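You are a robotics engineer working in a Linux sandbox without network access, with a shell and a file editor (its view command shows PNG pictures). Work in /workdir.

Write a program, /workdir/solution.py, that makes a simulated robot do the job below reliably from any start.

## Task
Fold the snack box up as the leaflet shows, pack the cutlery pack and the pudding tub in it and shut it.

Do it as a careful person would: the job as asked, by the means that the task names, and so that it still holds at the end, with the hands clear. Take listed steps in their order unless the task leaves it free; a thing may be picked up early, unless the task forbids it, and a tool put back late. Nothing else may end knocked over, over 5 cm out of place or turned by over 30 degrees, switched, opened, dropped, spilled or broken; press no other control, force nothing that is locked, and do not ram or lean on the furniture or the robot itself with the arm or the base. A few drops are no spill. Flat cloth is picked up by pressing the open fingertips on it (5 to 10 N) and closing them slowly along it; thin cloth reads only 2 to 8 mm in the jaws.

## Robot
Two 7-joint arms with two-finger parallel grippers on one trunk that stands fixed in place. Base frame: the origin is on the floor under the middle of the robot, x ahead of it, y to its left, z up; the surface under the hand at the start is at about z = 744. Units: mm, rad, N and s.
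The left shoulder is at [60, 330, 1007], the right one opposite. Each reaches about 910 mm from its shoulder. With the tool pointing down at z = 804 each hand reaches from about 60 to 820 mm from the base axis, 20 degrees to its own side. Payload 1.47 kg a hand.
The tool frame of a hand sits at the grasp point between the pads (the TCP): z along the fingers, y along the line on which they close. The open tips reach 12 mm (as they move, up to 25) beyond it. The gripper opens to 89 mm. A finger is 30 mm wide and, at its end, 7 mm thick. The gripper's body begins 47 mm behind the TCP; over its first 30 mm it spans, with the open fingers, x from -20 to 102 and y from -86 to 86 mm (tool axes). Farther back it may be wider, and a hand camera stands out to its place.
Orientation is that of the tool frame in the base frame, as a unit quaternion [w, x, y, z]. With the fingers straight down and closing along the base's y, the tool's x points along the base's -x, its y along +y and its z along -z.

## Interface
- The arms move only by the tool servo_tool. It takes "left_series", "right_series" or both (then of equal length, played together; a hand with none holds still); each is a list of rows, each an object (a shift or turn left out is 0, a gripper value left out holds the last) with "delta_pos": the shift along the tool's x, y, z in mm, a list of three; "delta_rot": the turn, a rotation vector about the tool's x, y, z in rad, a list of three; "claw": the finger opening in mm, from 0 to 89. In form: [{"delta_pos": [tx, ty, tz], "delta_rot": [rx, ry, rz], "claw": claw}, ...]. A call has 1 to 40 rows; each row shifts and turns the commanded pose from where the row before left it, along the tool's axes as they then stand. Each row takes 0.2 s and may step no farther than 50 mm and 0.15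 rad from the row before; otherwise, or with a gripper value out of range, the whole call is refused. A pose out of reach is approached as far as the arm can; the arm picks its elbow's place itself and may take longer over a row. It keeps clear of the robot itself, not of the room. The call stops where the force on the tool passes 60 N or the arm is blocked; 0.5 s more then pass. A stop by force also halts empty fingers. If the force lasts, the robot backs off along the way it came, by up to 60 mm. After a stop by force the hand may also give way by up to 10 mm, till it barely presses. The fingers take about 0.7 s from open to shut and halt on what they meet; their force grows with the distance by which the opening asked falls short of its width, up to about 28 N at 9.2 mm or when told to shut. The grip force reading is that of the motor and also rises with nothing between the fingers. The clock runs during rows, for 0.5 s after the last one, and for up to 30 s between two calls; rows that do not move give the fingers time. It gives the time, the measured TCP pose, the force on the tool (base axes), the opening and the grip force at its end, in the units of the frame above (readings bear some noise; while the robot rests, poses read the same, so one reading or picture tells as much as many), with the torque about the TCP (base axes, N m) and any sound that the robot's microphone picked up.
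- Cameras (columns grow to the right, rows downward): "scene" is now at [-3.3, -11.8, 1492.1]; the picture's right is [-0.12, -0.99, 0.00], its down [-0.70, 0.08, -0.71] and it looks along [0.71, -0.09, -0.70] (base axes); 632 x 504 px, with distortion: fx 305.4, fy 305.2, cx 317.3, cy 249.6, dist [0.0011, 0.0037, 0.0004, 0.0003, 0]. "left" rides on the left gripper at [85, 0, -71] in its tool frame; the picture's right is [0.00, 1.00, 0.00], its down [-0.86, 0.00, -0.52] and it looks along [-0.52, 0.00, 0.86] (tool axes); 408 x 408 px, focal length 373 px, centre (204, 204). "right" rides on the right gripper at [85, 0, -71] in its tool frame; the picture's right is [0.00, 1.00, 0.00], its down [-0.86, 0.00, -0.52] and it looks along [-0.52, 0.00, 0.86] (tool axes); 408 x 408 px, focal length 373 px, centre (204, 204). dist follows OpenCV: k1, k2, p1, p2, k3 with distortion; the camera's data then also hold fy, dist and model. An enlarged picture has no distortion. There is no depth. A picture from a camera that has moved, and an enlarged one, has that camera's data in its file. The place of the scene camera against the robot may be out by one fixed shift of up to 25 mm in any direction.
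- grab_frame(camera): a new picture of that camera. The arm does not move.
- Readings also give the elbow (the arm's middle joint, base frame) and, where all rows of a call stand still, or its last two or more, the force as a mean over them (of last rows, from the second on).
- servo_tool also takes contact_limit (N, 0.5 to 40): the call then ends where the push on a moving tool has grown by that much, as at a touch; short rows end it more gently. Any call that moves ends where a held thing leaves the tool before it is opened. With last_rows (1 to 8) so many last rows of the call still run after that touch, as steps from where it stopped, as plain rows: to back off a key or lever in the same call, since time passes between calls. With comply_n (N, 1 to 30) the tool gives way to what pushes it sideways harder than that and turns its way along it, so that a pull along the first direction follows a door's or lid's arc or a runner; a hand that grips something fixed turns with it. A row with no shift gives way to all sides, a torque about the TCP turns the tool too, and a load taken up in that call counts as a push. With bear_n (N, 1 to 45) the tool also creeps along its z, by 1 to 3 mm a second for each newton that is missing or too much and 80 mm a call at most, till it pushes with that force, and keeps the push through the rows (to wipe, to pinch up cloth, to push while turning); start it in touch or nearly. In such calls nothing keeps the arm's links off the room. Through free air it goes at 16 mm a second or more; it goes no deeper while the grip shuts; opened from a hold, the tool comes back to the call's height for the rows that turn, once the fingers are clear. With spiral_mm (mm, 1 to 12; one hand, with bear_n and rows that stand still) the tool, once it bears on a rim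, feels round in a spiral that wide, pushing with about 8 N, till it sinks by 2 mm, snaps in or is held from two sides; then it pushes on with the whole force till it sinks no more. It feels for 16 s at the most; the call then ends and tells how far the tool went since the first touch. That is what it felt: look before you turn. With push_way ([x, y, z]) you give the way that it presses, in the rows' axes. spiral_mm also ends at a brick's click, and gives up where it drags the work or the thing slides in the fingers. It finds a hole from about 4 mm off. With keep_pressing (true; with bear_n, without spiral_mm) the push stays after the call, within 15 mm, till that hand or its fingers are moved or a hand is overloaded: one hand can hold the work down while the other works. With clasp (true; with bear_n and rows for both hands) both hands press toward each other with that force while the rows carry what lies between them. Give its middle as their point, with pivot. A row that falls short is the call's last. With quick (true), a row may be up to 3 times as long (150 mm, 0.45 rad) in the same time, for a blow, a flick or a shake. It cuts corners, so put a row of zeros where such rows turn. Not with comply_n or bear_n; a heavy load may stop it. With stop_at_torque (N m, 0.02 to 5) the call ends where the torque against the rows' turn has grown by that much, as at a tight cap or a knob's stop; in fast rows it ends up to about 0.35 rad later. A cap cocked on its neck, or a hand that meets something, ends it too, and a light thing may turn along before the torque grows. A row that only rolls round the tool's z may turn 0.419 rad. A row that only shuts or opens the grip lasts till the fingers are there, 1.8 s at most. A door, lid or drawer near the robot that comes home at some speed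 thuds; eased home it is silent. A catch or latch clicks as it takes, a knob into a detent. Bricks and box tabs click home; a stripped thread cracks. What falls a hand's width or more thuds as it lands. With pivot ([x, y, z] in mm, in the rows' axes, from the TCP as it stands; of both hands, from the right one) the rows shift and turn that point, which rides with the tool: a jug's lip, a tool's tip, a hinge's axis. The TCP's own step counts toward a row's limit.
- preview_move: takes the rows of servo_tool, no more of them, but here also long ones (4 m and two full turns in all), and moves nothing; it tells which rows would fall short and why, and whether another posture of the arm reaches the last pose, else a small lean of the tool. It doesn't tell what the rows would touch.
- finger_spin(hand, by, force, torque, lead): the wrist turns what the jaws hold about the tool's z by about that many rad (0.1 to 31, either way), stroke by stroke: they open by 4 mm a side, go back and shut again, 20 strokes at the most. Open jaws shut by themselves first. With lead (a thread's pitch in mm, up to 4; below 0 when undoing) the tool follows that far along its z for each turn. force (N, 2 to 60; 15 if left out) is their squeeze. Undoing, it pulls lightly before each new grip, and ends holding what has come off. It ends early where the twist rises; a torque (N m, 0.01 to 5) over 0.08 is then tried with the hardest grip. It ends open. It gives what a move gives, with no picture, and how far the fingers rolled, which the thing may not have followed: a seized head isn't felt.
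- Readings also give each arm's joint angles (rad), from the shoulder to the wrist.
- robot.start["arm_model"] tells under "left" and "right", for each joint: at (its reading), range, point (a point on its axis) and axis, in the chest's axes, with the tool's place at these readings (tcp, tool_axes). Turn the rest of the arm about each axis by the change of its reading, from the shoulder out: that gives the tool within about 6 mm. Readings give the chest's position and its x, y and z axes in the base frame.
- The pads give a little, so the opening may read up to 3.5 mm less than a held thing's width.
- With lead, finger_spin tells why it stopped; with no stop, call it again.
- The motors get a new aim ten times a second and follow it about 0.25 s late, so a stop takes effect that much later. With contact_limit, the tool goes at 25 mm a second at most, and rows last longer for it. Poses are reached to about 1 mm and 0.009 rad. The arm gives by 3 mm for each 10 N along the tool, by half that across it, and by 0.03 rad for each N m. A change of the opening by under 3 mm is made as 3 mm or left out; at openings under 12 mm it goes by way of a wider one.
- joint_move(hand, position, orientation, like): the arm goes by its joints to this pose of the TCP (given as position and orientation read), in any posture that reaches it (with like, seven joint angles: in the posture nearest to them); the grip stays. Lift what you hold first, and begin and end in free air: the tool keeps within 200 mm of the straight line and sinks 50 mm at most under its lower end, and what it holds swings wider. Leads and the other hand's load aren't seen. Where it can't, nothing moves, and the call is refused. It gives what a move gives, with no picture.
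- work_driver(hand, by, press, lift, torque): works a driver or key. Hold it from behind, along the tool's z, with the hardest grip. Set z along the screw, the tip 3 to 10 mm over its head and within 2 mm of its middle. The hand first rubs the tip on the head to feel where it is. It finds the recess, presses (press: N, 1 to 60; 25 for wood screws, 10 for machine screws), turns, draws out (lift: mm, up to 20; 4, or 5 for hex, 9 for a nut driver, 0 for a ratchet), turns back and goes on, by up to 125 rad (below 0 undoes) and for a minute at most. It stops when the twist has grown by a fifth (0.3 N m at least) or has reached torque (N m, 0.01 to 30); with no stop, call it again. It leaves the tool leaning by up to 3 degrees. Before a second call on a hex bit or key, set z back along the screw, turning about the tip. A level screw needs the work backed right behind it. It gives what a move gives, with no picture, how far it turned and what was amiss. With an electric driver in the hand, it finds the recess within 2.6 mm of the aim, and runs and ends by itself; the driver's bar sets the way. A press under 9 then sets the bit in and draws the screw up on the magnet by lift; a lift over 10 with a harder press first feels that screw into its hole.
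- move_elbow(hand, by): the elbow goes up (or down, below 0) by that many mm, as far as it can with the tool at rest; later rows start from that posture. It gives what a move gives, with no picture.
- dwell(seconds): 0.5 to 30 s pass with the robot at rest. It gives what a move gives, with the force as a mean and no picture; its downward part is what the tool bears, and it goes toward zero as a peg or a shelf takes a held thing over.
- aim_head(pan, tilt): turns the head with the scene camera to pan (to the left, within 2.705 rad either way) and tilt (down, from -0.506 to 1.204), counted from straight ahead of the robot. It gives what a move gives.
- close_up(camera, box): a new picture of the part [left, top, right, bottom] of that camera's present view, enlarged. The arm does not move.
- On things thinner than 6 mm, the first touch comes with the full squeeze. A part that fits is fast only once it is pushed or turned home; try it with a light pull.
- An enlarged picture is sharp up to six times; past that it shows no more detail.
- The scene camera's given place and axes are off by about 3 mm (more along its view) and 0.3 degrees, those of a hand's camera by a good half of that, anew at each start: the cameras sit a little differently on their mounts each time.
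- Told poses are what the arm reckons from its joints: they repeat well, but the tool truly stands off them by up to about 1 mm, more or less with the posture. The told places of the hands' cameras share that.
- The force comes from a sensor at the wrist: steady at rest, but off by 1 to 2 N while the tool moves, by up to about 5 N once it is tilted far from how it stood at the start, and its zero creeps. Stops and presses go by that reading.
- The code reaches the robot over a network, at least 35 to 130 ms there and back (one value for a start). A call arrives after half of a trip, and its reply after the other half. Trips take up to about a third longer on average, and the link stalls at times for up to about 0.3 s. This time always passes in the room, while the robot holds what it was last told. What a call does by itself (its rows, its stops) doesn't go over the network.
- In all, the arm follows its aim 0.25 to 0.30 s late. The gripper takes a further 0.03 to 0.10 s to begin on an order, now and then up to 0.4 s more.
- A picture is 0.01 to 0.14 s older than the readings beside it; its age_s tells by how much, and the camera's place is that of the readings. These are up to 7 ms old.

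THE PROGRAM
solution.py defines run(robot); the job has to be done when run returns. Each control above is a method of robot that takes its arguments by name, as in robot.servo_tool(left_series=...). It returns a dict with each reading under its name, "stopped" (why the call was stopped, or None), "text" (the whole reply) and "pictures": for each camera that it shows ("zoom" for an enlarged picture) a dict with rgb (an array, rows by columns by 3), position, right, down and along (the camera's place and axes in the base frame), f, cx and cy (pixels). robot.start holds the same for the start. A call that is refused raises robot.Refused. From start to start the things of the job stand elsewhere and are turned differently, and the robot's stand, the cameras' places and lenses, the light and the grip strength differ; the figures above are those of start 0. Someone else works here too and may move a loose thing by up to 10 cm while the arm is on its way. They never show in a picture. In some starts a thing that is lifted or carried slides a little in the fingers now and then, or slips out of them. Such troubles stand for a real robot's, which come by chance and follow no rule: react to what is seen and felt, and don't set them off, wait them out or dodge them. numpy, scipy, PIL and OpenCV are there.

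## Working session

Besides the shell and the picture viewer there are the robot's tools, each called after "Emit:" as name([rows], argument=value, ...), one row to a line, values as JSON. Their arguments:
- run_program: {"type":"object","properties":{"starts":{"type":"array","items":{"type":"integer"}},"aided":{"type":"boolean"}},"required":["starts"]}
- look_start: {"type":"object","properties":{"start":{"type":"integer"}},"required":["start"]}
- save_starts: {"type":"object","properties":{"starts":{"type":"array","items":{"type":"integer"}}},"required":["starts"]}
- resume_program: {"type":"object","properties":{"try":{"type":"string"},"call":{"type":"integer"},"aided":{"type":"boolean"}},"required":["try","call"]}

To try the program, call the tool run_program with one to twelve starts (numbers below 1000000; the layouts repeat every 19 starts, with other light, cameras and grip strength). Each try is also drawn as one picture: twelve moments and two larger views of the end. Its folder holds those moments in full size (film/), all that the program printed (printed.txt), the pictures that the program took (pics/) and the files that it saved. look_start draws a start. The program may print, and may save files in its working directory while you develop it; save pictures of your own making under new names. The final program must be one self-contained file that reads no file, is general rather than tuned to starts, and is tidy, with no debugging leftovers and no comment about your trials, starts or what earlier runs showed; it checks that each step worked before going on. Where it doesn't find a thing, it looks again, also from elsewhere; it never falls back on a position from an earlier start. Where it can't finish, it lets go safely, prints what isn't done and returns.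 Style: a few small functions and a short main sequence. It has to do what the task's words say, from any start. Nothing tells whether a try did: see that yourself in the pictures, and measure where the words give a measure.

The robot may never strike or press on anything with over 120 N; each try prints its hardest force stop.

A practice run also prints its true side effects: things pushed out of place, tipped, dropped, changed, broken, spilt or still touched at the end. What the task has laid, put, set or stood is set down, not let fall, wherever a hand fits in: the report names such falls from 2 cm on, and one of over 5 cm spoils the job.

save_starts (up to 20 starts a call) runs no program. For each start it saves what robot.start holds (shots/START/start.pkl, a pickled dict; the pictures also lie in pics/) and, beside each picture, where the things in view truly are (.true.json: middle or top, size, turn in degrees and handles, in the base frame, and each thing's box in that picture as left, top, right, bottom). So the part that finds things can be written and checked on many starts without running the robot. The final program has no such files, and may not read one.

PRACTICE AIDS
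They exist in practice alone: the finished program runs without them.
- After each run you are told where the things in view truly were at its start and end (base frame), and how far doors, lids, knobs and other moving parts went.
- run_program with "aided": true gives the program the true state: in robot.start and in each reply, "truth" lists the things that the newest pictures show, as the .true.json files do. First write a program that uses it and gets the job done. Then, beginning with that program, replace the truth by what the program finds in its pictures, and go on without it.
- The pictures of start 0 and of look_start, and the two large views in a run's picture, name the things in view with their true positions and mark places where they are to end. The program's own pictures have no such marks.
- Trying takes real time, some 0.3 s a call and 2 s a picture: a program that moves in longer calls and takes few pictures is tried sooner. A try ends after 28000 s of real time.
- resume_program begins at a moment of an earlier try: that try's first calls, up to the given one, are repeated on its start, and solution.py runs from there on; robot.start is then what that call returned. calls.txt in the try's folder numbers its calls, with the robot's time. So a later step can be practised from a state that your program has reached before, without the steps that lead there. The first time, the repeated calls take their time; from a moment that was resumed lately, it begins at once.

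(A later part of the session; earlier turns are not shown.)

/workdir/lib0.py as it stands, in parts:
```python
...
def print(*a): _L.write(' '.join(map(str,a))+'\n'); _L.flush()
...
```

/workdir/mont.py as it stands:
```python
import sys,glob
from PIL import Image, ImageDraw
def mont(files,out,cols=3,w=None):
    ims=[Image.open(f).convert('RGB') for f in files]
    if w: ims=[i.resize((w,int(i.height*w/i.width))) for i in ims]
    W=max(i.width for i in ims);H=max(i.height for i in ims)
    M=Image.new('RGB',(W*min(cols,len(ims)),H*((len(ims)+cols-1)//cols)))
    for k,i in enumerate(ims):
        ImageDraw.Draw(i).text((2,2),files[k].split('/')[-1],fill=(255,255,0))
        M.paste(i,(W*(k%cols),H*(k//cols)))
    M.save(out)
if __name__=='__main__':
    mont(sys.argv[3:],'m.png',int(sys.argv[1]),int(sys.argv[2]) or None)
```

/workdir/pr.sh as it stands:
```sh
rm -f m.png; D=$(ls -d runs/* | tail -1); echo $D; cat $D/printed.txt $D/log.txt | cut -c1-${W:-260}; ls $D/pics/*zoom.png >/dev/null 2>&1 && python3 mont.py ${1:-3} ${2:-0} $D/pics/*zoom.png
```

```bash
cd /workdir && bash pr.sh 4 400
```

```text
runs/030_start10
(array([ 487. , -226.8,  738.4]), -95.35)
pinched |l F-1.1,-0.6,-1.2 w2.0 |r F-0.2,-0.0,0.2 w60.0 | BW=64 FW=87 LBE=76 LFE=65 LWT=1 RBE=74 RFE=78 RLW=1 box -1,-0,1 -95 0
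tilt |l F-1.2,-0.5,-1.8 w2.0 | BW=64 FW=87 LBE=76 LFE=64 LOW=10 LWT=1 RBE=74 RFE=78 RLW=1 box -3,0,21 -95 11
repose [-0.68 -0.05  0.01  2.3   0.66  1.1  -1.01] 0.0 [-0.583, -0.051, -0.086, 2.297, 0.649, 1.096, -1.007] None
under |r F-0.1,-0.2,0.1 | BW=64 FW=87 LBE=76 LFE=64 LOW=11 LWT=1 RBE=74 RFE=78 box -3,0,21 -95 11
   J [-0.016, 0.871, 0.955, 2.066, 0.585, 0.0, -1.709] [-0.656, 0.398, 0.016, 2.279, 0.948, 1.023, -1.407]
lower |l F-1.4,-0.6,-1.0 w2.0 | BW=64 FW=87 LBE=76 LFE=64 LWT=1 RBE=74 RFE=78 RIW=6 RLW=1 ROW=14 RWT=7 box -0,1,1 -95 0
72 |r F0.4,-0.2,0.1 | BW=64 FW=87 LBE=76 LFE=64 LWT=1 RBE=81 RFE=88 RIW=8 RLW=1 ROW=73 RWT=8 box -1,0,1 -95 0
up |r F0.6,-0.3,0.1 w44.8 | BW=64 FW=87 LBE=76 LFE=64 LWT=1 RBE=88 RFE=89 RIW=5 RLW=1 ROW=88 RWT=6 box -0,1,1 -95 0
half |r F0.7,-0.3,1.9 w45.2 | BW=64 FW=87 LBE=76 LFE=64 LWT=1 RBE=94 RFE=90 RIW=60 RLW=1 ROW=90 RWT=28 box -1,0,1 -95 0
down |r e2.7,1.9,3.6 F4.5,1.4,8.7 w42.0 | BW=64 FW=87 LBE=76 LFE=64 LWT=1 RBE=90 RFE=90 RIW=93 RLW=1 ROW=90 RWT=9 box -0,-2,1 -96 0
   J [0.365, 0.682, 0.574, 1.977, 0.607, 0.171, -1.513] [-0.562, 0.072, 0.539, 2.691, -0.473, 0.138, 0.532]
w28 |r e0.2,2.0,5.0 F1.2,1.0,11.6 w41.2 | BW=64 FW=87 LBE=76 LFE=64 LWT=1 RBE=90 RFE=90 RIW=96 RLW=1 ROW=90 RWT=7 box -0,-2,1 -96 0
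w20 |r e-2.9,2.3,4.8 F-4.8,1.1,10.6 w40.4 | BW=64 FW=87 LBE=76 LFE=64 LWT=1 RBE=90 RFE=90 RIW=96 RLW=1 ROW=90 RWT=7 box -0,-2,2 -96 0
w13 |r e-4.8,2.5,4.5 F-7.9,0.5,11.6 w40.4 | BW=64 FW=87 LBE=76 LFE=64 LWT=1 RBE=90 RFE=90 RIW=96 RLW=1 ROW=90 RWT=7 box 2,-2,2 -96 0
shut |r e-5.5,2.5,5.9 F-8.6,-1.4,15.2 w40.4 | BW=64 FW=87 LBE=76 LFE=64 LWT=1 RBE=90 RFE=90 RIW=96 RLW=1 ROW=90 RWT=7 box 3,-2,2 -96 0
s: [-0.59, 0.075, 0.55, 2.702, -0.438, 0.112, 0.473]
right_elbow: [131.1, -344.0, 1296.0]
right joints allow a turn about the tool's z of: [2.793, -4.189]
chest position: [-0.2, 0.2, 1007.0]
chest axes: [[1.0, 0.0, 0.0002], [0.0, 1.0, -0.0002], [-0.0002, 0.0002, 1.0]]
head pan, tilt: [-0.134, 0.888]
shut |l e2.9,-2.1,0.1 F4.0,-1.3,-2.3 w2.0 |r e-5.4,2.5,5.9 F-8.1,-1.1,15.2 w40.4 | BW=64 FW=87 LBE=76 LFE=64 LWT=1 RBE=90 RFE=90 RIW=96 RLW=1 ROW=90 RWT=7 box 3,-2,2 -96 0
right done |l F-0.5,-0.4,-0.8 | BW=65 FW=87 LBE=76 LFE=64 LWT=1 RBE=90 RFE=90 RIW=96 RLW=1 ROW=90 RWT=7 box 4,-2,1 -95 0
== t 189.2 right inner wall 96.5 (array([ 484.9, -229.7,  738.4]), -95.56)
STOP stopped in row 4 (right hand): the held thing left the tool; the commanded pose is now the
tilt |r F-0.4,-0.3,3.7 w40.4 | BW=65 FW=87 LBE=76 LFE=64 LWT=1 RBE=90 RFE=90 RIW=96 RLW=1 ROW=90 RWT=8 box 2,-1,20 -95 11
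repose [ 0.44  0.02  0.07  2.3   0.83  0.52 -0.33] 0.0 [0.129, 0.026, 0.386, 2.3, 0.826, 0.51, -0.321] None
under |l F-1.2,-0.7,-1.9 | BW=65 FW=87 LBE=76 LFE=64 LWT=1 RBE=90 RFE=90 RIW=96 RLW=1 ROW=90 RWT=7 box 3,-1,20 -95 11
   J [0.124, 0.527, 0.431, 2.154, 1.597, 0.433, -1.239] [-1.288, 0.162, 1.25, 2.712, 0.321, 0.11, -0.267]
lower |r e-5.5,6.1,6.0 F-8.7,-1.7,22.2 w40.0 | BW=65 FW=86 LBE=76 LFE=64 LIW=6 LOW=12 LWT=6 RBE=90 RFE=90 RIW=97 RLW=1 ROW=90 RWT=7 box 2,0,3 -95 1
72 |l F-0.7,-0.1,1.0 | BW=66 FW=72 LBE=81 LFE=83 LIW=8 LOW=72 LWT=8 RBE=90 RFE=90 RIW=98 ROW=90 RWT=7 box 2,0,3 -95 1
up |l F-0.4,-0.2,1.0 w44.8 | BW=66 FW=72 LBE=88 LFE=88 LIW=5 LOW=86 LWT=6 RBE=90 RFE=90 RIW=98 ROW=90 RWT=7 box 3,0,3 -95 1
half |l F-0.8,0.2,4.0 w44.8 | BW=66 FW=73 LBE=113 LFE=120 LIW=48 LOW=100 LWT=26 RBE=90 RFE=90 RIW=97 RLW=1 ROW=90 RWT=7 box 6,-0,1 -96 0
SHORT |l e18.3,1.3,32.4 F9.3,-3.8,38.4 w44.4 |r e-1.2,4.7,6.2 F-5.2,3.6,12.8 w39.6 | BW=66 FW=72 LBE=112 LFE=120 LIW=83 LOW=100 LWT=12 RBE=90 RFE=90 RIW=97 RLW=1 ROW=90 RWT=7 box 6,-0,1 -95 0
['t: 208.6', 'left_joint angles: [1.155, 0.635, -0.288, 1.712, -0.014, 0.593, 0.85]', 'right_joint angles: [-0.546, 0.07, 0.487, 2.709, -0.442, 0.101, 0.464]', "left joints allow a turn about the tool's z of: [4.363, -2.793]"]
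meError('short')
                                                                                                                                       ^^^^^^^^^^^^^^^^^^^^^^^^^^^
RuntimeError: short
```

```bash
cd /workdir && ls && cat lib0.py && cat lib1.py && cat kin.py && cat main.py && cat mk.sh pr.sh
```

```text
kin.py
lib0.py
lib1.py
m.png
m0.png
m1.png
main.py
mk.sh
mont.py
pics
pr.sh
rect.py
runs
shots
solution.py
start0
top.py
import json, math, numpy as np
from scipy.spatial.transform import Rotation as Rot
_L=open('log.txt','w')
def print(*a): _L.write(' '.join(map(str,a))+'\n'); _L.flush()
A=lambda *a: np.array(a,float)
def unit(v): v=np.asarray(v,float); return v/np.linalg.norm(v)
def rot(ax,deg): return Rot.from_rotvec(unit(ax)*math.radians(deg)).as_matrix()
X,Y,Z=np.eye(3)
def tool(z,x):
    z=unit(z); x=unit(np.asarray(x,float)-z*np.dot(x,z)); return np.stack([x,np.cross(z,x),z],1)
DOWN=tool(-Z,-X)
def tipz(w): return math.sqrt(55**2-(w/2-9)**2)-29.8
def split(R,h):
    ax=np.cross(-Z,R[:,2]); n=np.linalg.norm(ax)
    sw=ax/n*math.atan2(n,-R[2,2]) if n>1e-9 else 0*ax
    x=Rot.from_rotvec(-sw).apply(R[:,0]); mid=math.radians(45 if h=='right' else -50)
    return A(sw[0],sw[1],(math.atan2(x[1],x[0])-mid+math.pi)%(2*math.pi)-math.pi+mid)
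def join(a): return Rot.from_rotvec([a[0],a[1],0]).as_matrix()@tool(-Z,(math.cos(a[2]),math.sin(a[2]),0))
class Bot:
    def __init__(s,robot):
        s.r=robot; s.last=robot.start; s.cmd={}; s.T={}; s.note(robot.start)
        for h in('left','right'): s.sync(h)
    def note(s,r):
        if 'left_position' in r: s.last=r
        for t in r.get('truth',[]): s.T[t['name'].replace('snack box ','')]=t
        s.cur={t['name'].replace('snack box ',''):t for t in r.get('truth',[])}
        if hasattr(s,'B'):
            for n,g in(('back',1),('front',-1)):
                for sd in('left','right'):
                    t=s.cur.get(f'{sd} {n} ear')
                    if t and n+' wall' not in s.cur:
                        a=s.B.T@t['axis']; a=a*np.sign(a[2]) if abs(a[2])>.02 else A(0,g,0)
                        s.T[n+' wall']=s.cur[n+' wall']={'now':math.degrees(math.atan2(a[2],g*a[1]))}
        return r
    def pose(s,h):
        q=s.last[h+'_orientation']; return A(*s.last[h+'_position']),Rot.from_quat(q[1:]+q[:1]).as_matrix()
    def sync(s,h): s.cmd[h]=s.pose(h)
    def F(s,h): return A(*s.last[h+'_wrist_force'])
    def go(s,step=40,turn=0.14,**kw):
        paths={h:kw.pop(h) for h in('left','right') if h in kw}
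        paths={h:(p if isinstance(p,list) else [p]) for h,p in paths.items()}
        rows={h:[] for h in paths}
        for k in range(max(map(len,paths.values()))):
            goal={h:p[min(k,len(p)-1)] for h,p in paths.items()}
            n=1; ends={}
            for h,g in goal.items():
                p,R=s.cmd[h]; a,c=split(R,h),split(g[1],h); ends[h]=(a,c)
                n=max(n,math.ceil(np.linalg.norm(g[0]-p)/step),math.ceil(max(Rot.from_matrix(join(a+(c-a)*t).T@join(a+(c-a)*(t+.1))).magnitude() for t in(0,.45,.9))*10/turn))
            for h,g in goal.items():
                p,R=s.cmd[h]; dp=(g[0]-p)/n; a,c=ends[h]
                for i in range(n):
                    R2=join(a+(c-a)*(i+1)/n)
                    row={'delta_pos':(R.T@dp).tolist(),'delta_rot':Rot.from_matrix(R.T@R2).as_rotvec().tolist()}
                    if len(g)>2: row['claw']=g[2]
                    rows[h].append(row); R=R2
                s.cmd[h]=(g[0],g[1])
        N=len(next(iter(rows.values())))
        for i in range(0,N,40):
            q0=s.last
            r=s.note(s.r.servo_tool(**{h+'_series':v[i:i+40] for h,v in rows.items()},**kw))
            with open('jlog.txt','a') as f:
                for h,v in rows.items(): f.write(json.dumps([h,q0[h+'_joint angles'],r[h+'_joint angles'],v[i:i+40],r['t']-q0['t'],r['stopped']])+'\n')
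            if r['stopped']:
                print('STOP',r['stopped'][:90])
                for h in s.cmd: s.sync(h)
                break
        for h in paths:
            p,R=s.pose(h)
            if np.linalg.norm(p-s.cmd[h][0])>28 or Rot.from_matrix(R.T@s.cmd[h][1]).magnitude()>0.1:
                s.show('SHORT'); print([l for l in r['text'].split('\n') if 'joint' in l or not l.startswith(('left_','right_','chest','head'))]); raise RuntimeError('short')
        return r
    def show(s,tag,hs='lr'):
        o=tag; B=getattr(s,'B',np.eye(3)); f=lambda v:','.join('%.1f'%x for x in v)
        for h in('left','right'):
            e=B.T@(s.pose(h)[0]-s.cmd[h][0]); w=s.last[h+'_gripper_width']
            if h[0] in hs: o+=f" |{h[0]}"+(f" e{f(e)}" if np.linalg.norm(e)>2.5 else '')+f" F{f(B.T@s.F(h))}"+(f" w{w}" if w else '')
        for k in s.last:
            if 'sound' in k or 'hear' in k: o+=f' {k}:{s.last[k]}'
        o+=' | '+' '.join(''.join(w[0] for w in n.split()).upper()+'=%.0f'%t['now'] for n,t in sorted(s.cur.items()) if abs(t.get('now',0))>0.9)
        t=s.cur.get('snack box')
        if t and hasattr(s,'O'): o+=' box %s %d %d'%(','.join('%.0f'%x for x in B.T@(t['centre']-s.O)),t['yaw'],t['tilt'])
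        print(o)
    def zoom(s,P,half=60,cam='scene'):
        c=s.r.start['pictures'].get(cam) if cam=='scene' else None
        if c is None: c=s.r.grab_frame(camera=cam)['pictures'][cam]; 
        if cam=='scene': s.r.start['pictures'][cam]=c
        d=P-c['position']; z=d@c['along']; x=d@c['right']/z*c['f']+c['cx']; y=d@c['down']/z*c['f']+c['cy']
        H,W=c['rgb'].shape[:2]; a=half/z*c['f']; b=a*H/W
        return s.note(s.r.close_up(camera=cam,box=[int(max(0,x-a)),int(max(0,y-b)),int(min(W,x+a)),int(min(H,y+b))]))
    def frame(s):
        K={'front wall':(0,-58.5),'back wall':(0,58.5),'left outer wall':(-100.85,0),'right outer wall':(100.85,0)}
        a=[(0,0)];w=[s.cur['snack box']['centre'][:2]]
        for n,k in K.items():
            if 'pivot' in s.cur.get(n,{}): a.append(k); w.append(s.cur[n]['pivot'][:2])
        for sd,g in(('left',-1),('right',1)):
            if abs(s.cur.get(sd+' outer wall',{'now':9})['now'])<2:
                for n,u in((' wall top',162.85),(' inner wall',167.7)):
                    if sd+n in s.cur: a.append((g*u,0)); w.append(s.cur[sd+n]['pivot'][:2])
        a=np.array(a)@[1,1j]; w=np.array(w)@[1,1j]
        e=np.sum((w-w.mean())*np.conj(a-a.mean())); e/=abs(e); o=w.mean()-e*a.mean()
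        s.O=A(o.real,o.imag,s.z0); s.B=rot(Z,math.degrees(np.angle(e)))
        return s.O.round(1),round(math.degrees(np.angle(e)),2)
    def at(s,p,R,w,pt=None):
        R=s.B@R; pt=A(0,0,tipz(w)) if pt is None else pt
        return (s.O+s.B@A(*p)-R@pt,R,w)
HAND={1:'right',-1:'left'}
sin=lambda a:math.sin(math.radians(a)); cos=lambda a:math.cos(math.radians(a))
def P(point,out=0,fwd=0,cam=180,w=0,spot=(0,0)):
    R=rot(X,fwd)@rot(Y,out)@tool(-Z,(cos(cam),sin(cam),0))
    return A(*point)-R@A(*spot,tipz(w)),R,w
def about(pose,pivot,axis,deg):
    Q=rot(axis,deg); pivot=A(*pivot); return pivot+Q@(pose[0]-pivot),Q@pose[1],pose[2]
def shift(pose,u=0,v=0,z=0,w=None): return pose[0]+A(u,v,z),pose[1],pose[2] if w is None else w
def W(b,s,pose):
    M=np.diag([s,1,1.]); return b.O+b.B@M@pose[0],b.B@M@pose[1]@np.diag([1,s,1.]),pose[2]
def mv(b,s,*poses,tag=None,**kw):
    r=b.go(**{HAND[s]:[W(b,s,p) for p in poses]},**kw)
    if 'lick' in r['text']: print('CLICK',[l for l in r['text'].split('\n') if 'lick' in l])
    if tag: b.show(tag,HAND[s][0])
    return r
def grip(b,s,w):
    h=HAND[s]; return b.note(b.r.servo_tool(**{h+'_series':[{'claw':w}]}))
def press(b,s,pose,force=13):
    h=HAND[s]; mv(b,s,shift(pose,z=80),shift(pose,z=8)); tare=b.F(h); d=A(0,0,-3)
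    for i in range(10):
        mv(b,s,shift(pose,*d),step=4); err=b.B.T@(b.F(h)-tare)-force*Z
        if np.linalg.norm(err)<.22*force: break
        d+=.45*err*A(s,1,1)
    b.show('press%d'%i,h[0])
def unpress(b,s,pose):
    mv(b,s,shift(pose,z=12),step=8); mv(b,s,shift(pose,z=80)); b.sync(HAND[s])
def snap(b,half=260): b.zoom(b.O+A(0,0,40),half)
def joints(b): print('   J',b.last['left_joint angles'],b.last['right_joint angles'])
PARK=P((220,-40,170),out=25)
SIDEHOLD=about(P((204,0,1.5),out=38,w=60,spot=(-15,0)),(204,0,0),Z,-35)
def front_wall(b):
    hold=P((45,50,1.5),out=25,fwd=-10,spot=(-15,0)); z=0
    def arc(a,r,t): return P((-40,-58.5-r*cos(a),z+r*sin(a)),fwd=t,cam=270,spot=(-15,0))
    mv(b,1,shift(arc(0,66,-1),z=100),shift(arc(0,66,-1),z=10))
    press(b,-1,hold,15); z=2; tare=b.F('right'); feel=lambda:b.B.T@(b.F('right')-tare)
    while feel()[2]<1.2:
        z-=.6; mv(b,1,arc(0,66,-1),step=3)
    b.show('table z=%.1f'%z,'r')
    for r in np.arange(64.5,45,-1.5):
        mv(b,1,arc(0,r,-1),step=1); F=feel()
        if -F[1]>.65*F[2]+3: break
        z+=np.clip((F[2]-3.5)/8,-.5,1)
    mv(b,1,arc(5,r,1),arc(12,r-1,12),arc(19,r-2,24),arc(32,r-2,25),step=10,tag='lift')
    mv(b,1,arc(22,72,0),step=10,tag='off'); b.frame()
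    mv(b,1,arc(2,68,0),arc(2,58,0),arc(12,55,10),arc(25,54,20),arc(45,52,25),arc(60,48,30),step=10,tag='again')
    assert b.cur['front wall']['now']>30
    mv(b,1,*[arc(a,45,30) for a in(80,100,120,135,146)],step=20,tag='over')
    b.note(b.r.dwell(seconds=6))
    mv(b,1,*[arc(a,45,30) for a in(120,90,65)],arc(65,100,20),tag='fw')
    mv(b,1,P((100,-70,140),out=20)); unpress(b,-1,hold)
def back_wall1(b):
    pinch=P((35,-58.5,20),out=20); pinch=about(pinch,(0,-58.5,0),X,6)
    hold=P((80,92,1.5),out=35,fwd=-10,spot=(-15,0))
    mv(b,-1,shift(hold,z=80))
    mv(b,1,shift(pinch,z=70,w=40),shift(pinch,w=40),step=25); grip(b,1,0); b.show('pinched')
    press(b,-1,hold)
    path=[about(about(pinch,(0,-58.5,.75),X,a*.45),(0,58.5,.75),X,-a) for a in range(0,81,10)]
    mv(b,1,*path[1:],step=20,tag='base up'); joints(b); snap(b)
    mv(b,1,*path[7:3:-1],step=20,tag='back')
    mv(b,-1,shift(hold,z=10),step=8); mv(b,-1,shift(hold,u=60,v=10,z=130),shift(PARK,v=100,z=30))
    mv(b,1,*path[3::-1],step=20,tag='down'); press(b,-1,SIDEHOLD); grip(b,1,40); mv(b,1,shift(pinch,z=70,w=40),tag='bw1')
def back_wall2(b):
    def arc(a,u=106,o=55,f=0,r=120): return P((u,58.5+r*cos(a),r*sin(a)),o,f)
    mv(b,1,PARK,shift(arc(9,190),z=100),arc(9,190))
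    mv(b,1,arc(9),step=20,tag='under')
    mv(b,1,*[arc(a) for a in(20,35,50)],step=20,tag='50')
    mv(b,1,arc(65,104,55,-10,115),arc(80,100,52,-22,108),arc(95,96,50,-25,102),step=20,tag='95')
    mv(b,1,arc(110,92,48,-20,98),arc(122,90,46,-12,96),step=20,tag='122')
    mv(b,1,arc(132,88,45,-5,96),arc(140,86,45,0,96),step=20,tag='over'); snap(b)
    b.note(b.r.dwell(seconds=6))
    mv(b,1,arc(122,90,46,-12,96),arc(100,92,48,-20,96),arc(80,100,52,-18,96),arc(60,r=100),arc(60,200),step=25,tag='bw2')
def ear_point(g,a,r=42,h=33,wall=82):
    return A(98.5,g*(58.5+h*cos(wall)),h*sin(wall))+r*cos(a)*X+r*sin(a)*A(0,-g*sin(wall),cos(wall))
def ears(b,s):
    path=[P(ear_point(1,a),o,f,c,spot=(15,0)) for a,o,f,c in((-20,45,0,225),(5,45,3,225),(30,45,10,225),(70,38,22,215),(110,30,25,195),(132,27,26,185),(149,25,27,180))]
    mv(b,s,shift(path[0],u=70,z=60),shift(path[0],u=30,z=10)); joints(b)
    mv(b,s,*path[:4],step=15,tag='be70'); mv(b,s,*path[4:],step=15,tag='be'); snap(b,200)
    mv(b,s,*path[5:2:-1],shift(path[3],u=25,z=50),step=20,tag='be rest')
    path=[P(ear_point(-1,a),20,spot=(15,0)) for a in(-45,10,40,70,100,125,149)]
    mv(b,s,shift(path[0],z=55),path[0]); mv(b,s,*path[1:],step=15,tag='fe'); snap(b,200)
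    mv(b,s,*path[5:2:-1],shift(path[3],u=15,z=55),step=20,tag='fe rest')
def roll(b,s,hold,pivot):
    mv(b,-s,about(hold,(pivot,0,0),Y,11),step=10,turn=.05,tag='tilt')
    def arc(a,o): return P((100.85+105*cos(a),-12,105*sin(a)),o,15,90)
    def fin(u,z,w): return P((u,-12,z),0,15,90,w,(0,-w/2))
    repose(b,s,shift(arc(7,30),u=50,z=150)); mv(b,s,shift(arc(7,45),u=50,z=90),shift(arc(7,45),u=45)); mv(b,s,arc(7,45),step=20,tag='under'); snap(b); joints(b)
    mv(b,-s,hold,step=10,turn=.05,tag='lower')
    mv(b,s,arc(20,40),arc(35,30),arc(50,18),arc(65,5),arc(72,0),step=20,tag='72')
    mv(b,s,fin(133,100,45),fin(110,104,45),step=12,tag='up'); snap(b,200)
    mv(b,s,fin(85,103,45),fin(68,90,45),fin(60,72,45),step=12,tag='half'); snap(b,200)
    mv(b,s,fin(60,55,45),fin(63,35,41),fin(68,22,36),step=8,tag='down'); snap(b,200); joints(b)
    for w in(28,20,13): mv(b,s,fin(103-w,20,w),step=2,tag='w%d'%w)
    mv(b,s,P((98.4,-12,19),0,15,90),step=1,tag='shut'); r=grip(b,s,0); print(r['text'][-300:]); b.show('shut')
def tray(b):
    press(b,1,SIDEHOLD); unpress(b,-1,SIDEHOLD); b.frame(); ears(b,-1); need(b,'left back ear',55); need(b,'left front ear',55); unpress(b,1,SIDEHOLD); b.frame()
def sides(b):
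    hold=about(P((38,-58.5,20),out=35),(0,-58.5,0),X,3)
    mv(b,-1,shift(hold,z=70,w=40),shift(hold,w=40),step=25); grip(b,-1,0); b.show('pinched'); b.frame()
    roll(b,1,hold,100.85)
    grip(b,-1,40); mv(b,-1,shift(hold,z=70,w=40),PARK,tag='right done'); need(b,'right inner wall',70)
    roll(b,-1,P((98.4,-12,19),0,15,90),101.6)
    for s in(1,-1): grip(b,s,30); mv(b,s,P((98.4,-30,90),0,15,90,30),P((200,-80,150),20,15,90,30),tag='done')
    snap(b,200)

def need(b,name,lo):
    snap(b); v=b.T[name]['now']; print('== t',b.last['t'],name,v,b.frame()); assert v>lo
JP=A((60,0,0),(60,0,0),(60,0,293),(112.5,0,293),(35,0,635.5),(35,0,635.5),(-40.9,0,732.5),(-40.9,0,882.3))
LO=A(-3.054,-2.025,-3.054,-.052,-3.054,-1.658,-3.054); HI=A(3.054,2.059,3.054,3.159,3.054,3.107,3.054)
def fk(s,q):
    R=np.eye(3); p=JP[0]+A(0,-330*s,1007); pts=[]; axes=[]
    for i in range(7):
        c,n=math.cos(q[i]),math.sin(q[i]); pts.append(p)
        if i%2: axes.append(R[:,1]); R=R@A((c,0,n),(0,1,0),(-n,0,c))
        else: axes.append(s*R[:,2]); R=R@A((c,-s*n,0),(s*n,c,0),(0,0,1))
        p=p+R@(JP[i+1]-JP[i])
    axes=np.array(axes); pts=np.array(pts)
    return p,R*A(-1,-1,1),np.vstack([np.cross(axes,p-pts).T/300,axes.T]),pts
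def err6(p,R,g):
    return np.r_[(g[0]-p)/300,Rot.from_matrix(g[1]@R.T).as_rotvec()]
def ik(s,g):
    d=g[0]-247*g[1][:,2]-A(60,-330*s,0); az=math.atan2(d[1],d[0]); h='right' if s>0 else 'left'
    q=A(s*az,.5,0,1.9,0,.75,s*(az-split(g[1],h)[2])); q0=q.copy()
    for i in range(80):
        p,R,J,_=fk(s,q); e=err6(p,R,g); Ji=J.T@np.linalg.inv(J@J.T+1e-3*np.eye(6))
        pull=A(q0[0]-q[0],0,-q[2],0,-q[4],0,0)*(.15 if i<70 else 0)
        dq=Ji@e+pull-Ji@J@pull; q=np.clip(q+dq*min(1,.25/np.abs(dq).max()),LO,HI)
    return q,np.linalg.norm(e)*300
def repose(b,s,pose):
    g=W(b,s,pose); q,e=ik(s,g); x,y,z,w=Rot.from_matrix(g[1]).as_quat()
    r=b.note(b.r.joint_move(hand=HAND[s],position=g[0].tolist(),orientation=[w,x,y,z],like=q.tolist())); b.cmd[HAND[s]]=g[:2]
    print('repose',q.round(2),round(e,1),r[HAND[s]+'_joint angles'],r['stopped'])
def run(robot):
    b=Bot(robot); b.z0=738.4
    try:
        print(b.frame())
        b.go(left=W(b,-1,PARK),right=W(b,1,P((0,-130,200),cam=270)))
        b.note(robot.grab_frame(camera='scene'))
        front_wall(b); need(b,'front wall',70)
        back_wall1(b); b.frame()
        back_wall2(b); need(b,'back wall',70)
        ears(b,1); need(b,'right back ear',55); tray(b); sides(b)
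    except Exception as e:
        import traceback; print(traceback.format_exc()[-200:])
# usage: mk.sh "body"
cat lib0.py lib1.py kin.py - > solution.py <<EOF
def run(robot):
    b=Bot(robot); b.z0=738.4
    try:
        b.r.start.setdefault('pictures',{})['scene']=b.note(robot.grab_frame(camera='scene'))['pictures']['scene']; print(b.frame())
        $1
    except Exception as e:
        import traceback; print(traceback.format_exc()[-200:])
EOF
rm -f m.png; D=$(ls -d runs/* | tail -1); echo $D; cat $D/printed.txt $D/log.txt | cut -c1-${W:-260}; ls $D/pics/*zoom.png >/dev/null 2>&1 && python3 mont.py ${1:-3} ${2:-0} $D/pics/*zoom.png
```

View /workdir/m.png

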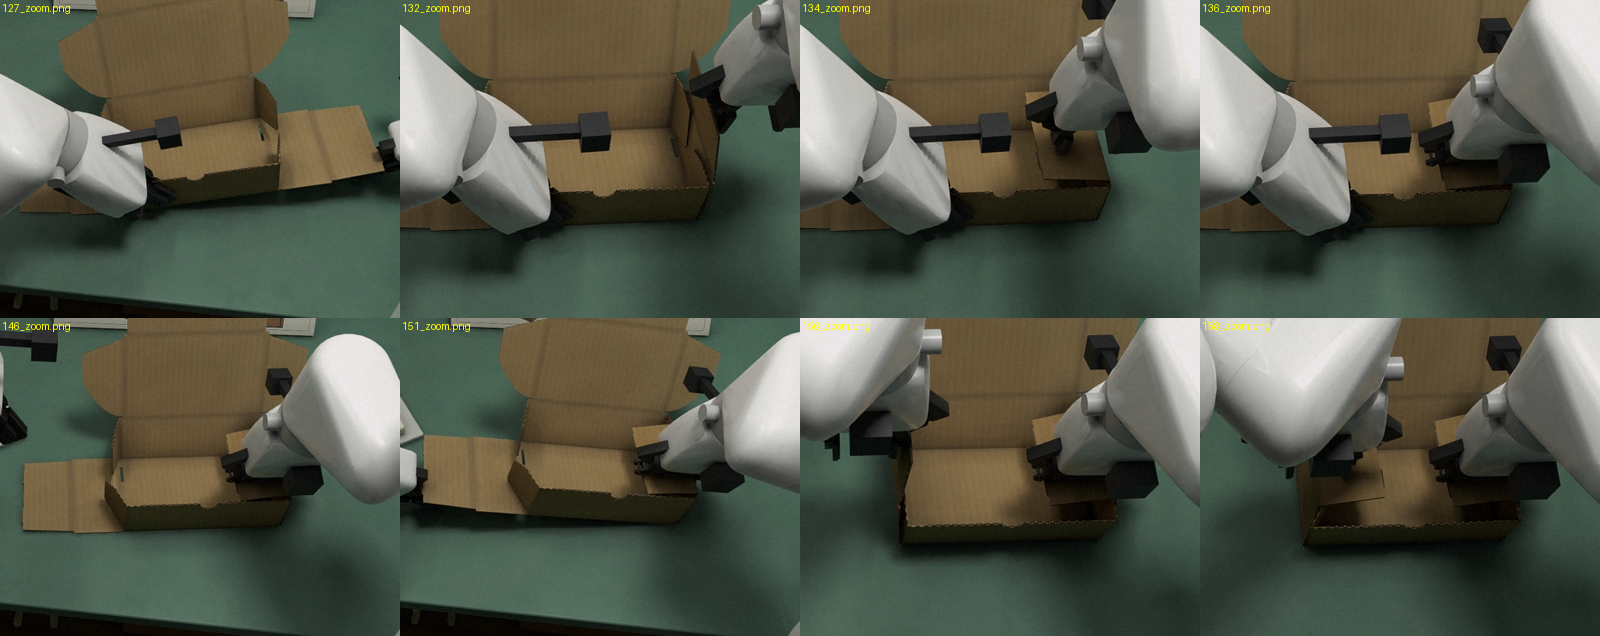

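```bash
cd /workdir && cat runs/030*/log.txt | cut -c1-240; cat mont.py; python3 - <<'E'
import json,glob
f=sorted(glob.glob('shots/10/pics/*scene*.true.json'))[0]
for t in json.load(open(f)) if isinstance(json.load(open(f)),list) else json.load(open(f)).get('things',[]): print(t)
E
```

```text
(array([ 487. , -226.8,  738.4]), -95.35)
pinched |l F-1.1,-0.6,-1.2 w2.0 |r F-0.2,-0.0,0.2 w60.0 | BW=64 FW=87 LBE=76 LFE=65 LWT=1 RBE=74 RFE=78 RLW=1 box -1,-0,1 -95 0
tilt |l F-1.2,-0.5,-1.8 w2.0 | BW=64 FW=87 LBE=76 LFE=64 LOW=10 LWT=1 RBE=74 RFE=78 RLW=1 box -3,0,21 -95 11
repose [-0.68 -0.05  0.01  2.3   0.66  1.1  -1.01] 0.0 [-0.583, -0.051, -0.086, 2.297, 0.649, 1.096, -1.007] None
under |r F-0.1,-0.2,0.1 | BW=64 FW=87 LBE=76 LFE=64 LOW=11 LWT=1 RBE=74 RFE=78 box -3,0,21 -95 11
   J [-0.016, 0.871, 0.955, 2.066, 0.585, 0.0, -1.709] [-0.656, 0.398, 0.016, 2.279, 0.948, 1.023, -1.407]
lower |l F-1.4,-0.6,-1.0 w2.0 | BW=64 FW=87 LBE=76 LFE=64 LWT=1 RBE=74 RFE=78 RIW=6 RLW=1 ROW=14 RWT=7 box -0,1,1 -95 0
72 |r F0.4,-0.2,0.1 | BW=64 FW=87 LBE=76 LFE=64 LWT=1 RBE=81 RFE=88 RIW=8 RLW=1 ROW=73 RWT=8 box -1,0,1 -95 0
up |r F0.6,-0.3,0.1 w44.8 | BW=64 FW=87 LBE=76 LFE=64 LWT=1 RBE=88 RFE=89 RIW=5 RLW=1 ROW=88 RWT=6 box -0,1,1 -95 0
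half |r F0.7,-0.3,1.9 w45.2 | BW=64 FW=87 LBE=76 LFE=64 LWT=1 RBE=94 RFE=90 RIW=60 RLW=1 ROW=90 RWT=28 box -1,0,1 -95 0
down |r e2.7,1.9,3.6 F4.5,1.4,8.7 w42.0 | BW=64 FW=87 LBE=76 LFE=64 LWT=1 RBE=90 RFE=90 RIW=93 RLW=1 ROW=90 RWT=9 box -0,-2,1 -96 0
   J [0.365, 0.682, 0.574, 1.977, 0.607, 0.171, -1.513] [-0.562, 0.072, 0.539, 2.691, -0.473, 0.138, 0.532]
w28 |r e0.2,2.0,5.0 F1.2,1.0,11.6 w41.2 | BW=64 FW=87 LBE=76 LFE=64 LWT=1 RBE=90 RFE=90 RIW=96 RLW=1 ROW=90 RWT=7 box -0,-2,1 -96 0
w20 |r e-2.9,2.3,4.8 F-4.8,1.1,10.6 w40.4 | BW=64 FW=87 LBE=76 LFE=64 LWT=1 RBE=90 RFE=90 RIW=96 RLW=1 ROW=90 RWT=7 box -0,-2,2 -96 0
w13 |r e-4.8,2.5,4.5 F-7.9,0.5,11.6 w40.4 | BW=64 FW=87 LBE=76 LFE=64 LWT=1 RBE=90 RFE=90 RIW=96 RLW=1 ROW=90 RWT=7 box 2,-2,2 -96 0
shut |r e-5.5,2.5,5.9 F-8.6,-1.4,15.2 w40.4 | BW=64 FW=87 LBE=76 LFE=64 LWT=1 RBE=90 RFE=90 RIW=96 RLW=1 ROW=90 RWT=7 box 3,-2,2 -96 0
s: [-0.59, 0.075, 0.55, 2.702, -0.438, 0.112, 0.473]
right_elbow: [131.1, -344.0, 1296.0]
right joints allow a turn about the tool's z of: [2.793, -4.189]
chest position: [-0.2, 0.2, 1007.0]
chest axes: [[1.0, 0.0, 0.0002], [0.0, 1.0, -0.0002], [-0.0002, 0.0002, 1.0]]
head pan, tilt: [-0.134, 0.888]
shut |l e2.9,-2.1,0.1 F4.0,-1.3,-2.3 w2.0 |r e-5.4,2.5,5.9 F-8.1,-1.1,15.2 w40.4 | BW=64 FW=87 LBE=76 LFE=64 LWT=1 RBE=90 RFE=90 RIW=96 RLW=1 ROW=90 RWT=7 box 3,-2,2 -96 0
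right done |l F-0.5,-0.4,-0.8 | BW=65 FW=87 LBE=76 LFE=64 LWT=1 RBE=90 RFE=90 RIW=96 RLW=1 ROW=90 RWT=7 box 4,-2,1 -95 0
== t 189.2 right inner wall 96.5 (array([ 484.9, -229.7,  738.4]), -95.56)
STOP stopped in row 4 (right hand): the held thing left the tool; the commanded pose is now the
tilt |r F-0.4,-0.3,3.7 w40.4 | BW=65 FW=87 LBE=76 LFE=64 LWT=1 RBE=90 RFE=90 RIW=96 RLW=1 ROW=90 RWT=8 box 2,-1,20 -95 11
repose [ 0.44  0.02  0.07  2.3   0.83  0.52 -0.33] 0.0 [0.129, 0.026, 0.386, 2.3, 0.826, 0.51, -0.321] None
under |l F-1.2,-0.7,-1.9 | BW=65 FW=87 LBE=76 LFE=64 LWT=1 RBE=90 RFE=90 RIW=96 RLW=1 ROW=90 RWT=7 box 3,-1,20 -95 11
   J [0.124, 0.527, 0.431, 2.154, 1.597, 0.433, -1.239] [-1.288, 0.162, 1.25, 2.712, 0.321, 0.11, -0.267]
lower |r e-5.5,6.1,6.0 F-8.7,-1.7,22.2 w40.0 | BW=65 FW=86 LBE=76 LFE=64 LIW=6 LOW=12 LWT=6 RBE=90 RFE=90 RIW=97 RLW=1 ROW=90 RWT=7 box 2,0,3 -95 1
72 |l F-0.7,-0.1,1.0 | BW=66 FW=72 LBE=81 LFE=83 LIW=8 LOW=72 LWT=8 RBE=90 RFE=90 RIW=98 ROW=90 RWT=7 box 2,0,3 -95 1
up |l F-0.4,-0.2,1.0 w44.8 | BW=66 FW=72 LBE=88 LFE=88 LIW=5 LOW=86 LWT=6 RBE=90 RFE=90 RIW=98 ROW=90 RWT=7 box 3,0,3 -95 1
half |l F-0.8,0.2,4.0 w44.8 | BW=66 FW=73 LBE=113 LFE=120 LIW=48 LOW=100 LWT=26 RBE=90 RFE=90 RIW=97 RLW=1 ROW=90 RWT=7 box 6,-0,1 -96 0
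SHORT |l e18.3,1.3,32.4 F9.3,-3.8,38.4 w44.4 |r e-1.2,4.7,6.2 F-5.2,3.6,12.8 w39.6 | BW=66 FW=72 LBE=112 LFE=120 LIW=83 LOW=100 LWT=12 RBE=90 RFE=90 RIW=97 RLW=1 ROW=90 RWT=7 box 6,-0,1 -95 0
['t: 208.6', 'left_joint angles: [1.155, 0.635, -0.288, 1.712, -0.014, 0.593, 0.85]', 'right_joint angles: [-0.546, 0.07, 0.487, 2.709, -0.442, 0.101, 0.464]', "left joints allow a turn about the tool's z of: [4.363, -2.793]"]
meError('short')
                                                                                                                                       ^^^^^^^^^^^^^^^^^^^^^^^^^^^
RuntimeError: short

import sys,glob
from PIL import Image, ImageDraw
def mont(files,out,cols=3,w=None):
    ims=[Image.open(f).convert('RGB') for f in files]
    if w: ims=[i.resize((w,int(i.height*w/i.width))) for i in ims]
    W=max(i.width for i in ims);H=max(i.height for i in ims)
    M=Image.new('RGB',(W*min(cols,len(ims)),H*((len(ims)+cols-1)//cols)))
    for k,i in enumerate(ims):
        ImageDraw.Draw(i).text((2,2),files[k].split('/')[-1],fill=(255,255,0))
        M.paste(i,(W*(k%cols),H*(k//cols)))
    M.save(out)
if __name__=='__main__':
    mont(sys.argv[3:],'m.png',int(sys.argv[1]),int(sys.argv[2]) or None)
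{'name': 'snack box', 'centre': [490.0, -201.0, 739.0], 'size': [201.0, 117.0, 2.0], 'yaw': -92.0, 'tilt': 0, 'foot_top_z': [738.0, 740.0], 'box': [319, 250, 382, 282]}
{'name': 'cutlery pack', 'centre': [656.0, 57.0, 755.0], 'size': [165.0, 32.0, 17.0], 'yaw': 11.0, 'tilt': 0, 'foot_top_z': [746.0, 763.0], 'box': [265, 221, 283, 253]}
{'name': 'snack box inside', 'top': [494.0, -201.0, 740.0], 'size': [162.0, 91.0], 'yaw': -92.0}
{'name': 'pudding tub', 'centre': [751.0, 156.0, 764.0], 'size': [56.0, 56.0, 36.0], 'yaw': -77.0, 'tilt': 0, 'foot_top_z': [746.0, 782.0]}
{'name': 'snack box right outer wall', 'centre': [484.0, -333.0, 739.0], 'moves': 'turns', 'axis': [-1.0, 0.04, 0.0], 'pivot': [485.0, -302.0, 739.0], 'now': -0.0, 'shut_open': [90.0, 0.0], 'box': [374, 249, 401, 278]}
{'name': 'snack box right back ear', 'centre': [572.0, -329.0, 739.0], 'handles': [[568.0, -349.0, 739.0]], 'moves': 'turns', 'axis': [-1.0, 0.04, 0.0], 'pivot': [576.0, -303.0, 739.0], 'now': 0.0, 'shut_open': [90.0, 0.0], 'box': [370, 238, 388, 250]}
{'name': 'snack box right wall top', 'centre': [483.0, -366.0, 739.0], 'moves': 'turns', 'axis': [-1.0, 0.04, 0.0], 'pivot': [483.0, -364.0, 739.0], 'now': -0.0, 'shut_open': [90.0, 0.0], 'box': [391, 250, 401, 275]}
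{'name': 'snack box back wall', 'centre': [579.0, -205.0, 739.0], 'moves': 'turns', 'axis': [-0.04, -1.0, 0.0], 'pivot': [548.0, -203.0, 739.0], 'now': -0.0, 'shut_open': [90.0, 0.0], 'box': [318, 238, 373, 254]}
{'name': 'snack box right inner wall', 'centre': [481.0, -399.0, 739.0], 'handles': [[480.0, -422.0, 739.0]], 'moves': 'turns', 'axis': [-1.0, 0.04, 0.0], 'pivot': [483.0, -368.0, 739.0], 'now': 0.0, 'shut_open': [90.0, 0.0], 'box': [392, 249, 418, 275]}
{'name': 'snack box right front ear', 'centre': [397.0, -321.0, 739.0], 'handles': [[400.0, -342.0, 739.0]], 'moves': 'turns', 'axis': [-1.0, 0.04, 0.0], 'pivot': [396.0, -295.0, 739.0], 'now': -0.0, 'shut_open': [90.0, 0.0], 'box': [382, 276, 401, 293]}
{'name': 'snack box right lid wing', 'centre': [664.0, -324.0, 739.0], 'handles': [[675.0, -347.0, 739.0]], 'moves': 'turns', 'axis': [-1.0, 0.04, 0.0], 'pivot': [663.0, -301.0, 739.0], 'now': 0.0, 'shut_open': [90.0, 0.0], 'box': [363, 217, 379, 238]}
{'name': 'snack box front wall', 'centre': [401.0, -197.0, 739.0], 'moves': 'turns', 'axis': [0.04, 1.0, 0.0], 'pivot': [431.0, -198.0, 739.0], 'now': 0.0, 'shut_open': [90.0, 0.0], 'box': [323, 277, 386, 299]}
{'name': 'snack box lid', 'centre': [668.0, -209.0, 739.0], 'moves': 'turns', 'axis': [-0.04, -1.0, 0.0], 'pivot': [610.0, -206.0, 739.0], 'now': 0.0, 'shut_open': [90.0, 0.0], 'box': [316, 217, 367, 241]}
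{'name': 'snack box left inner wall', 'centre': [498.0, -3.0, 739.0], 'handles': [[499.0, 20.0, 739.0]], 'moves': 'turns', 'axis': [1.0, -0.04, 0.0], 'pivot': [497.0, -33.0, 739.0], 'now': 0.0, 'shut_open': [90.0, 0.0], 'box': [283, 256, 302, 284]}
{'name': 'snack box left back ear', 'centre': [583.0, -80.0, 739.0], 'handles': [[580.0, -60.0, 739.0]], 'moves': 'turns', 'axis': [1.0, -0.04, 0.0], 'pivot': [584.0, -106.0, 739.0], 'now': 0.0, 'shut_open': [90.0, 0.0], 'box': [304, 242, 320, 255]}
{'name': 'snack box left outer wall', 'centre': [496.0, -69.0, 739.0], 'moves': 'turns', 'axis': [1.0, -0.04, 0.0], 'pivot': [494.0, -100.0, 739.0], 'now': -0.0, 'shut_open': [90.0, 0.0], 'box': [301, 254, 322, 284]}
```

```bash
cd /workdir && ls pics runs/030*/ runs/030*/film; ls runs
```

```text
pics:

runs/030_start10/:
calls.txt
film
film.png
jlog.txt
log.txt
pics
printed.txt
solution.py

runs/030_start10/film:
00_102s.png
01_109s.png
02_117s.png
03_133s.png
04_141s.png
05_149s.png
06_150s.png
07_160s.png
08_168s.png
09_189s.png
10_199s.png
11_209s.png
002_start9
003_start10
004_start10
005_start10
006_start10
007_start10
008_start10
009_start10
010_start10
011_start10
012_start10
013_start15
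014_start15
015_start15
016_start10
017_start10
018_start10
019_start10
020_start10
021_start10
022_start10
023_start10
024_start10
025_start10
026_start10
027_start10
028_start10
029_start10
030_start10
```

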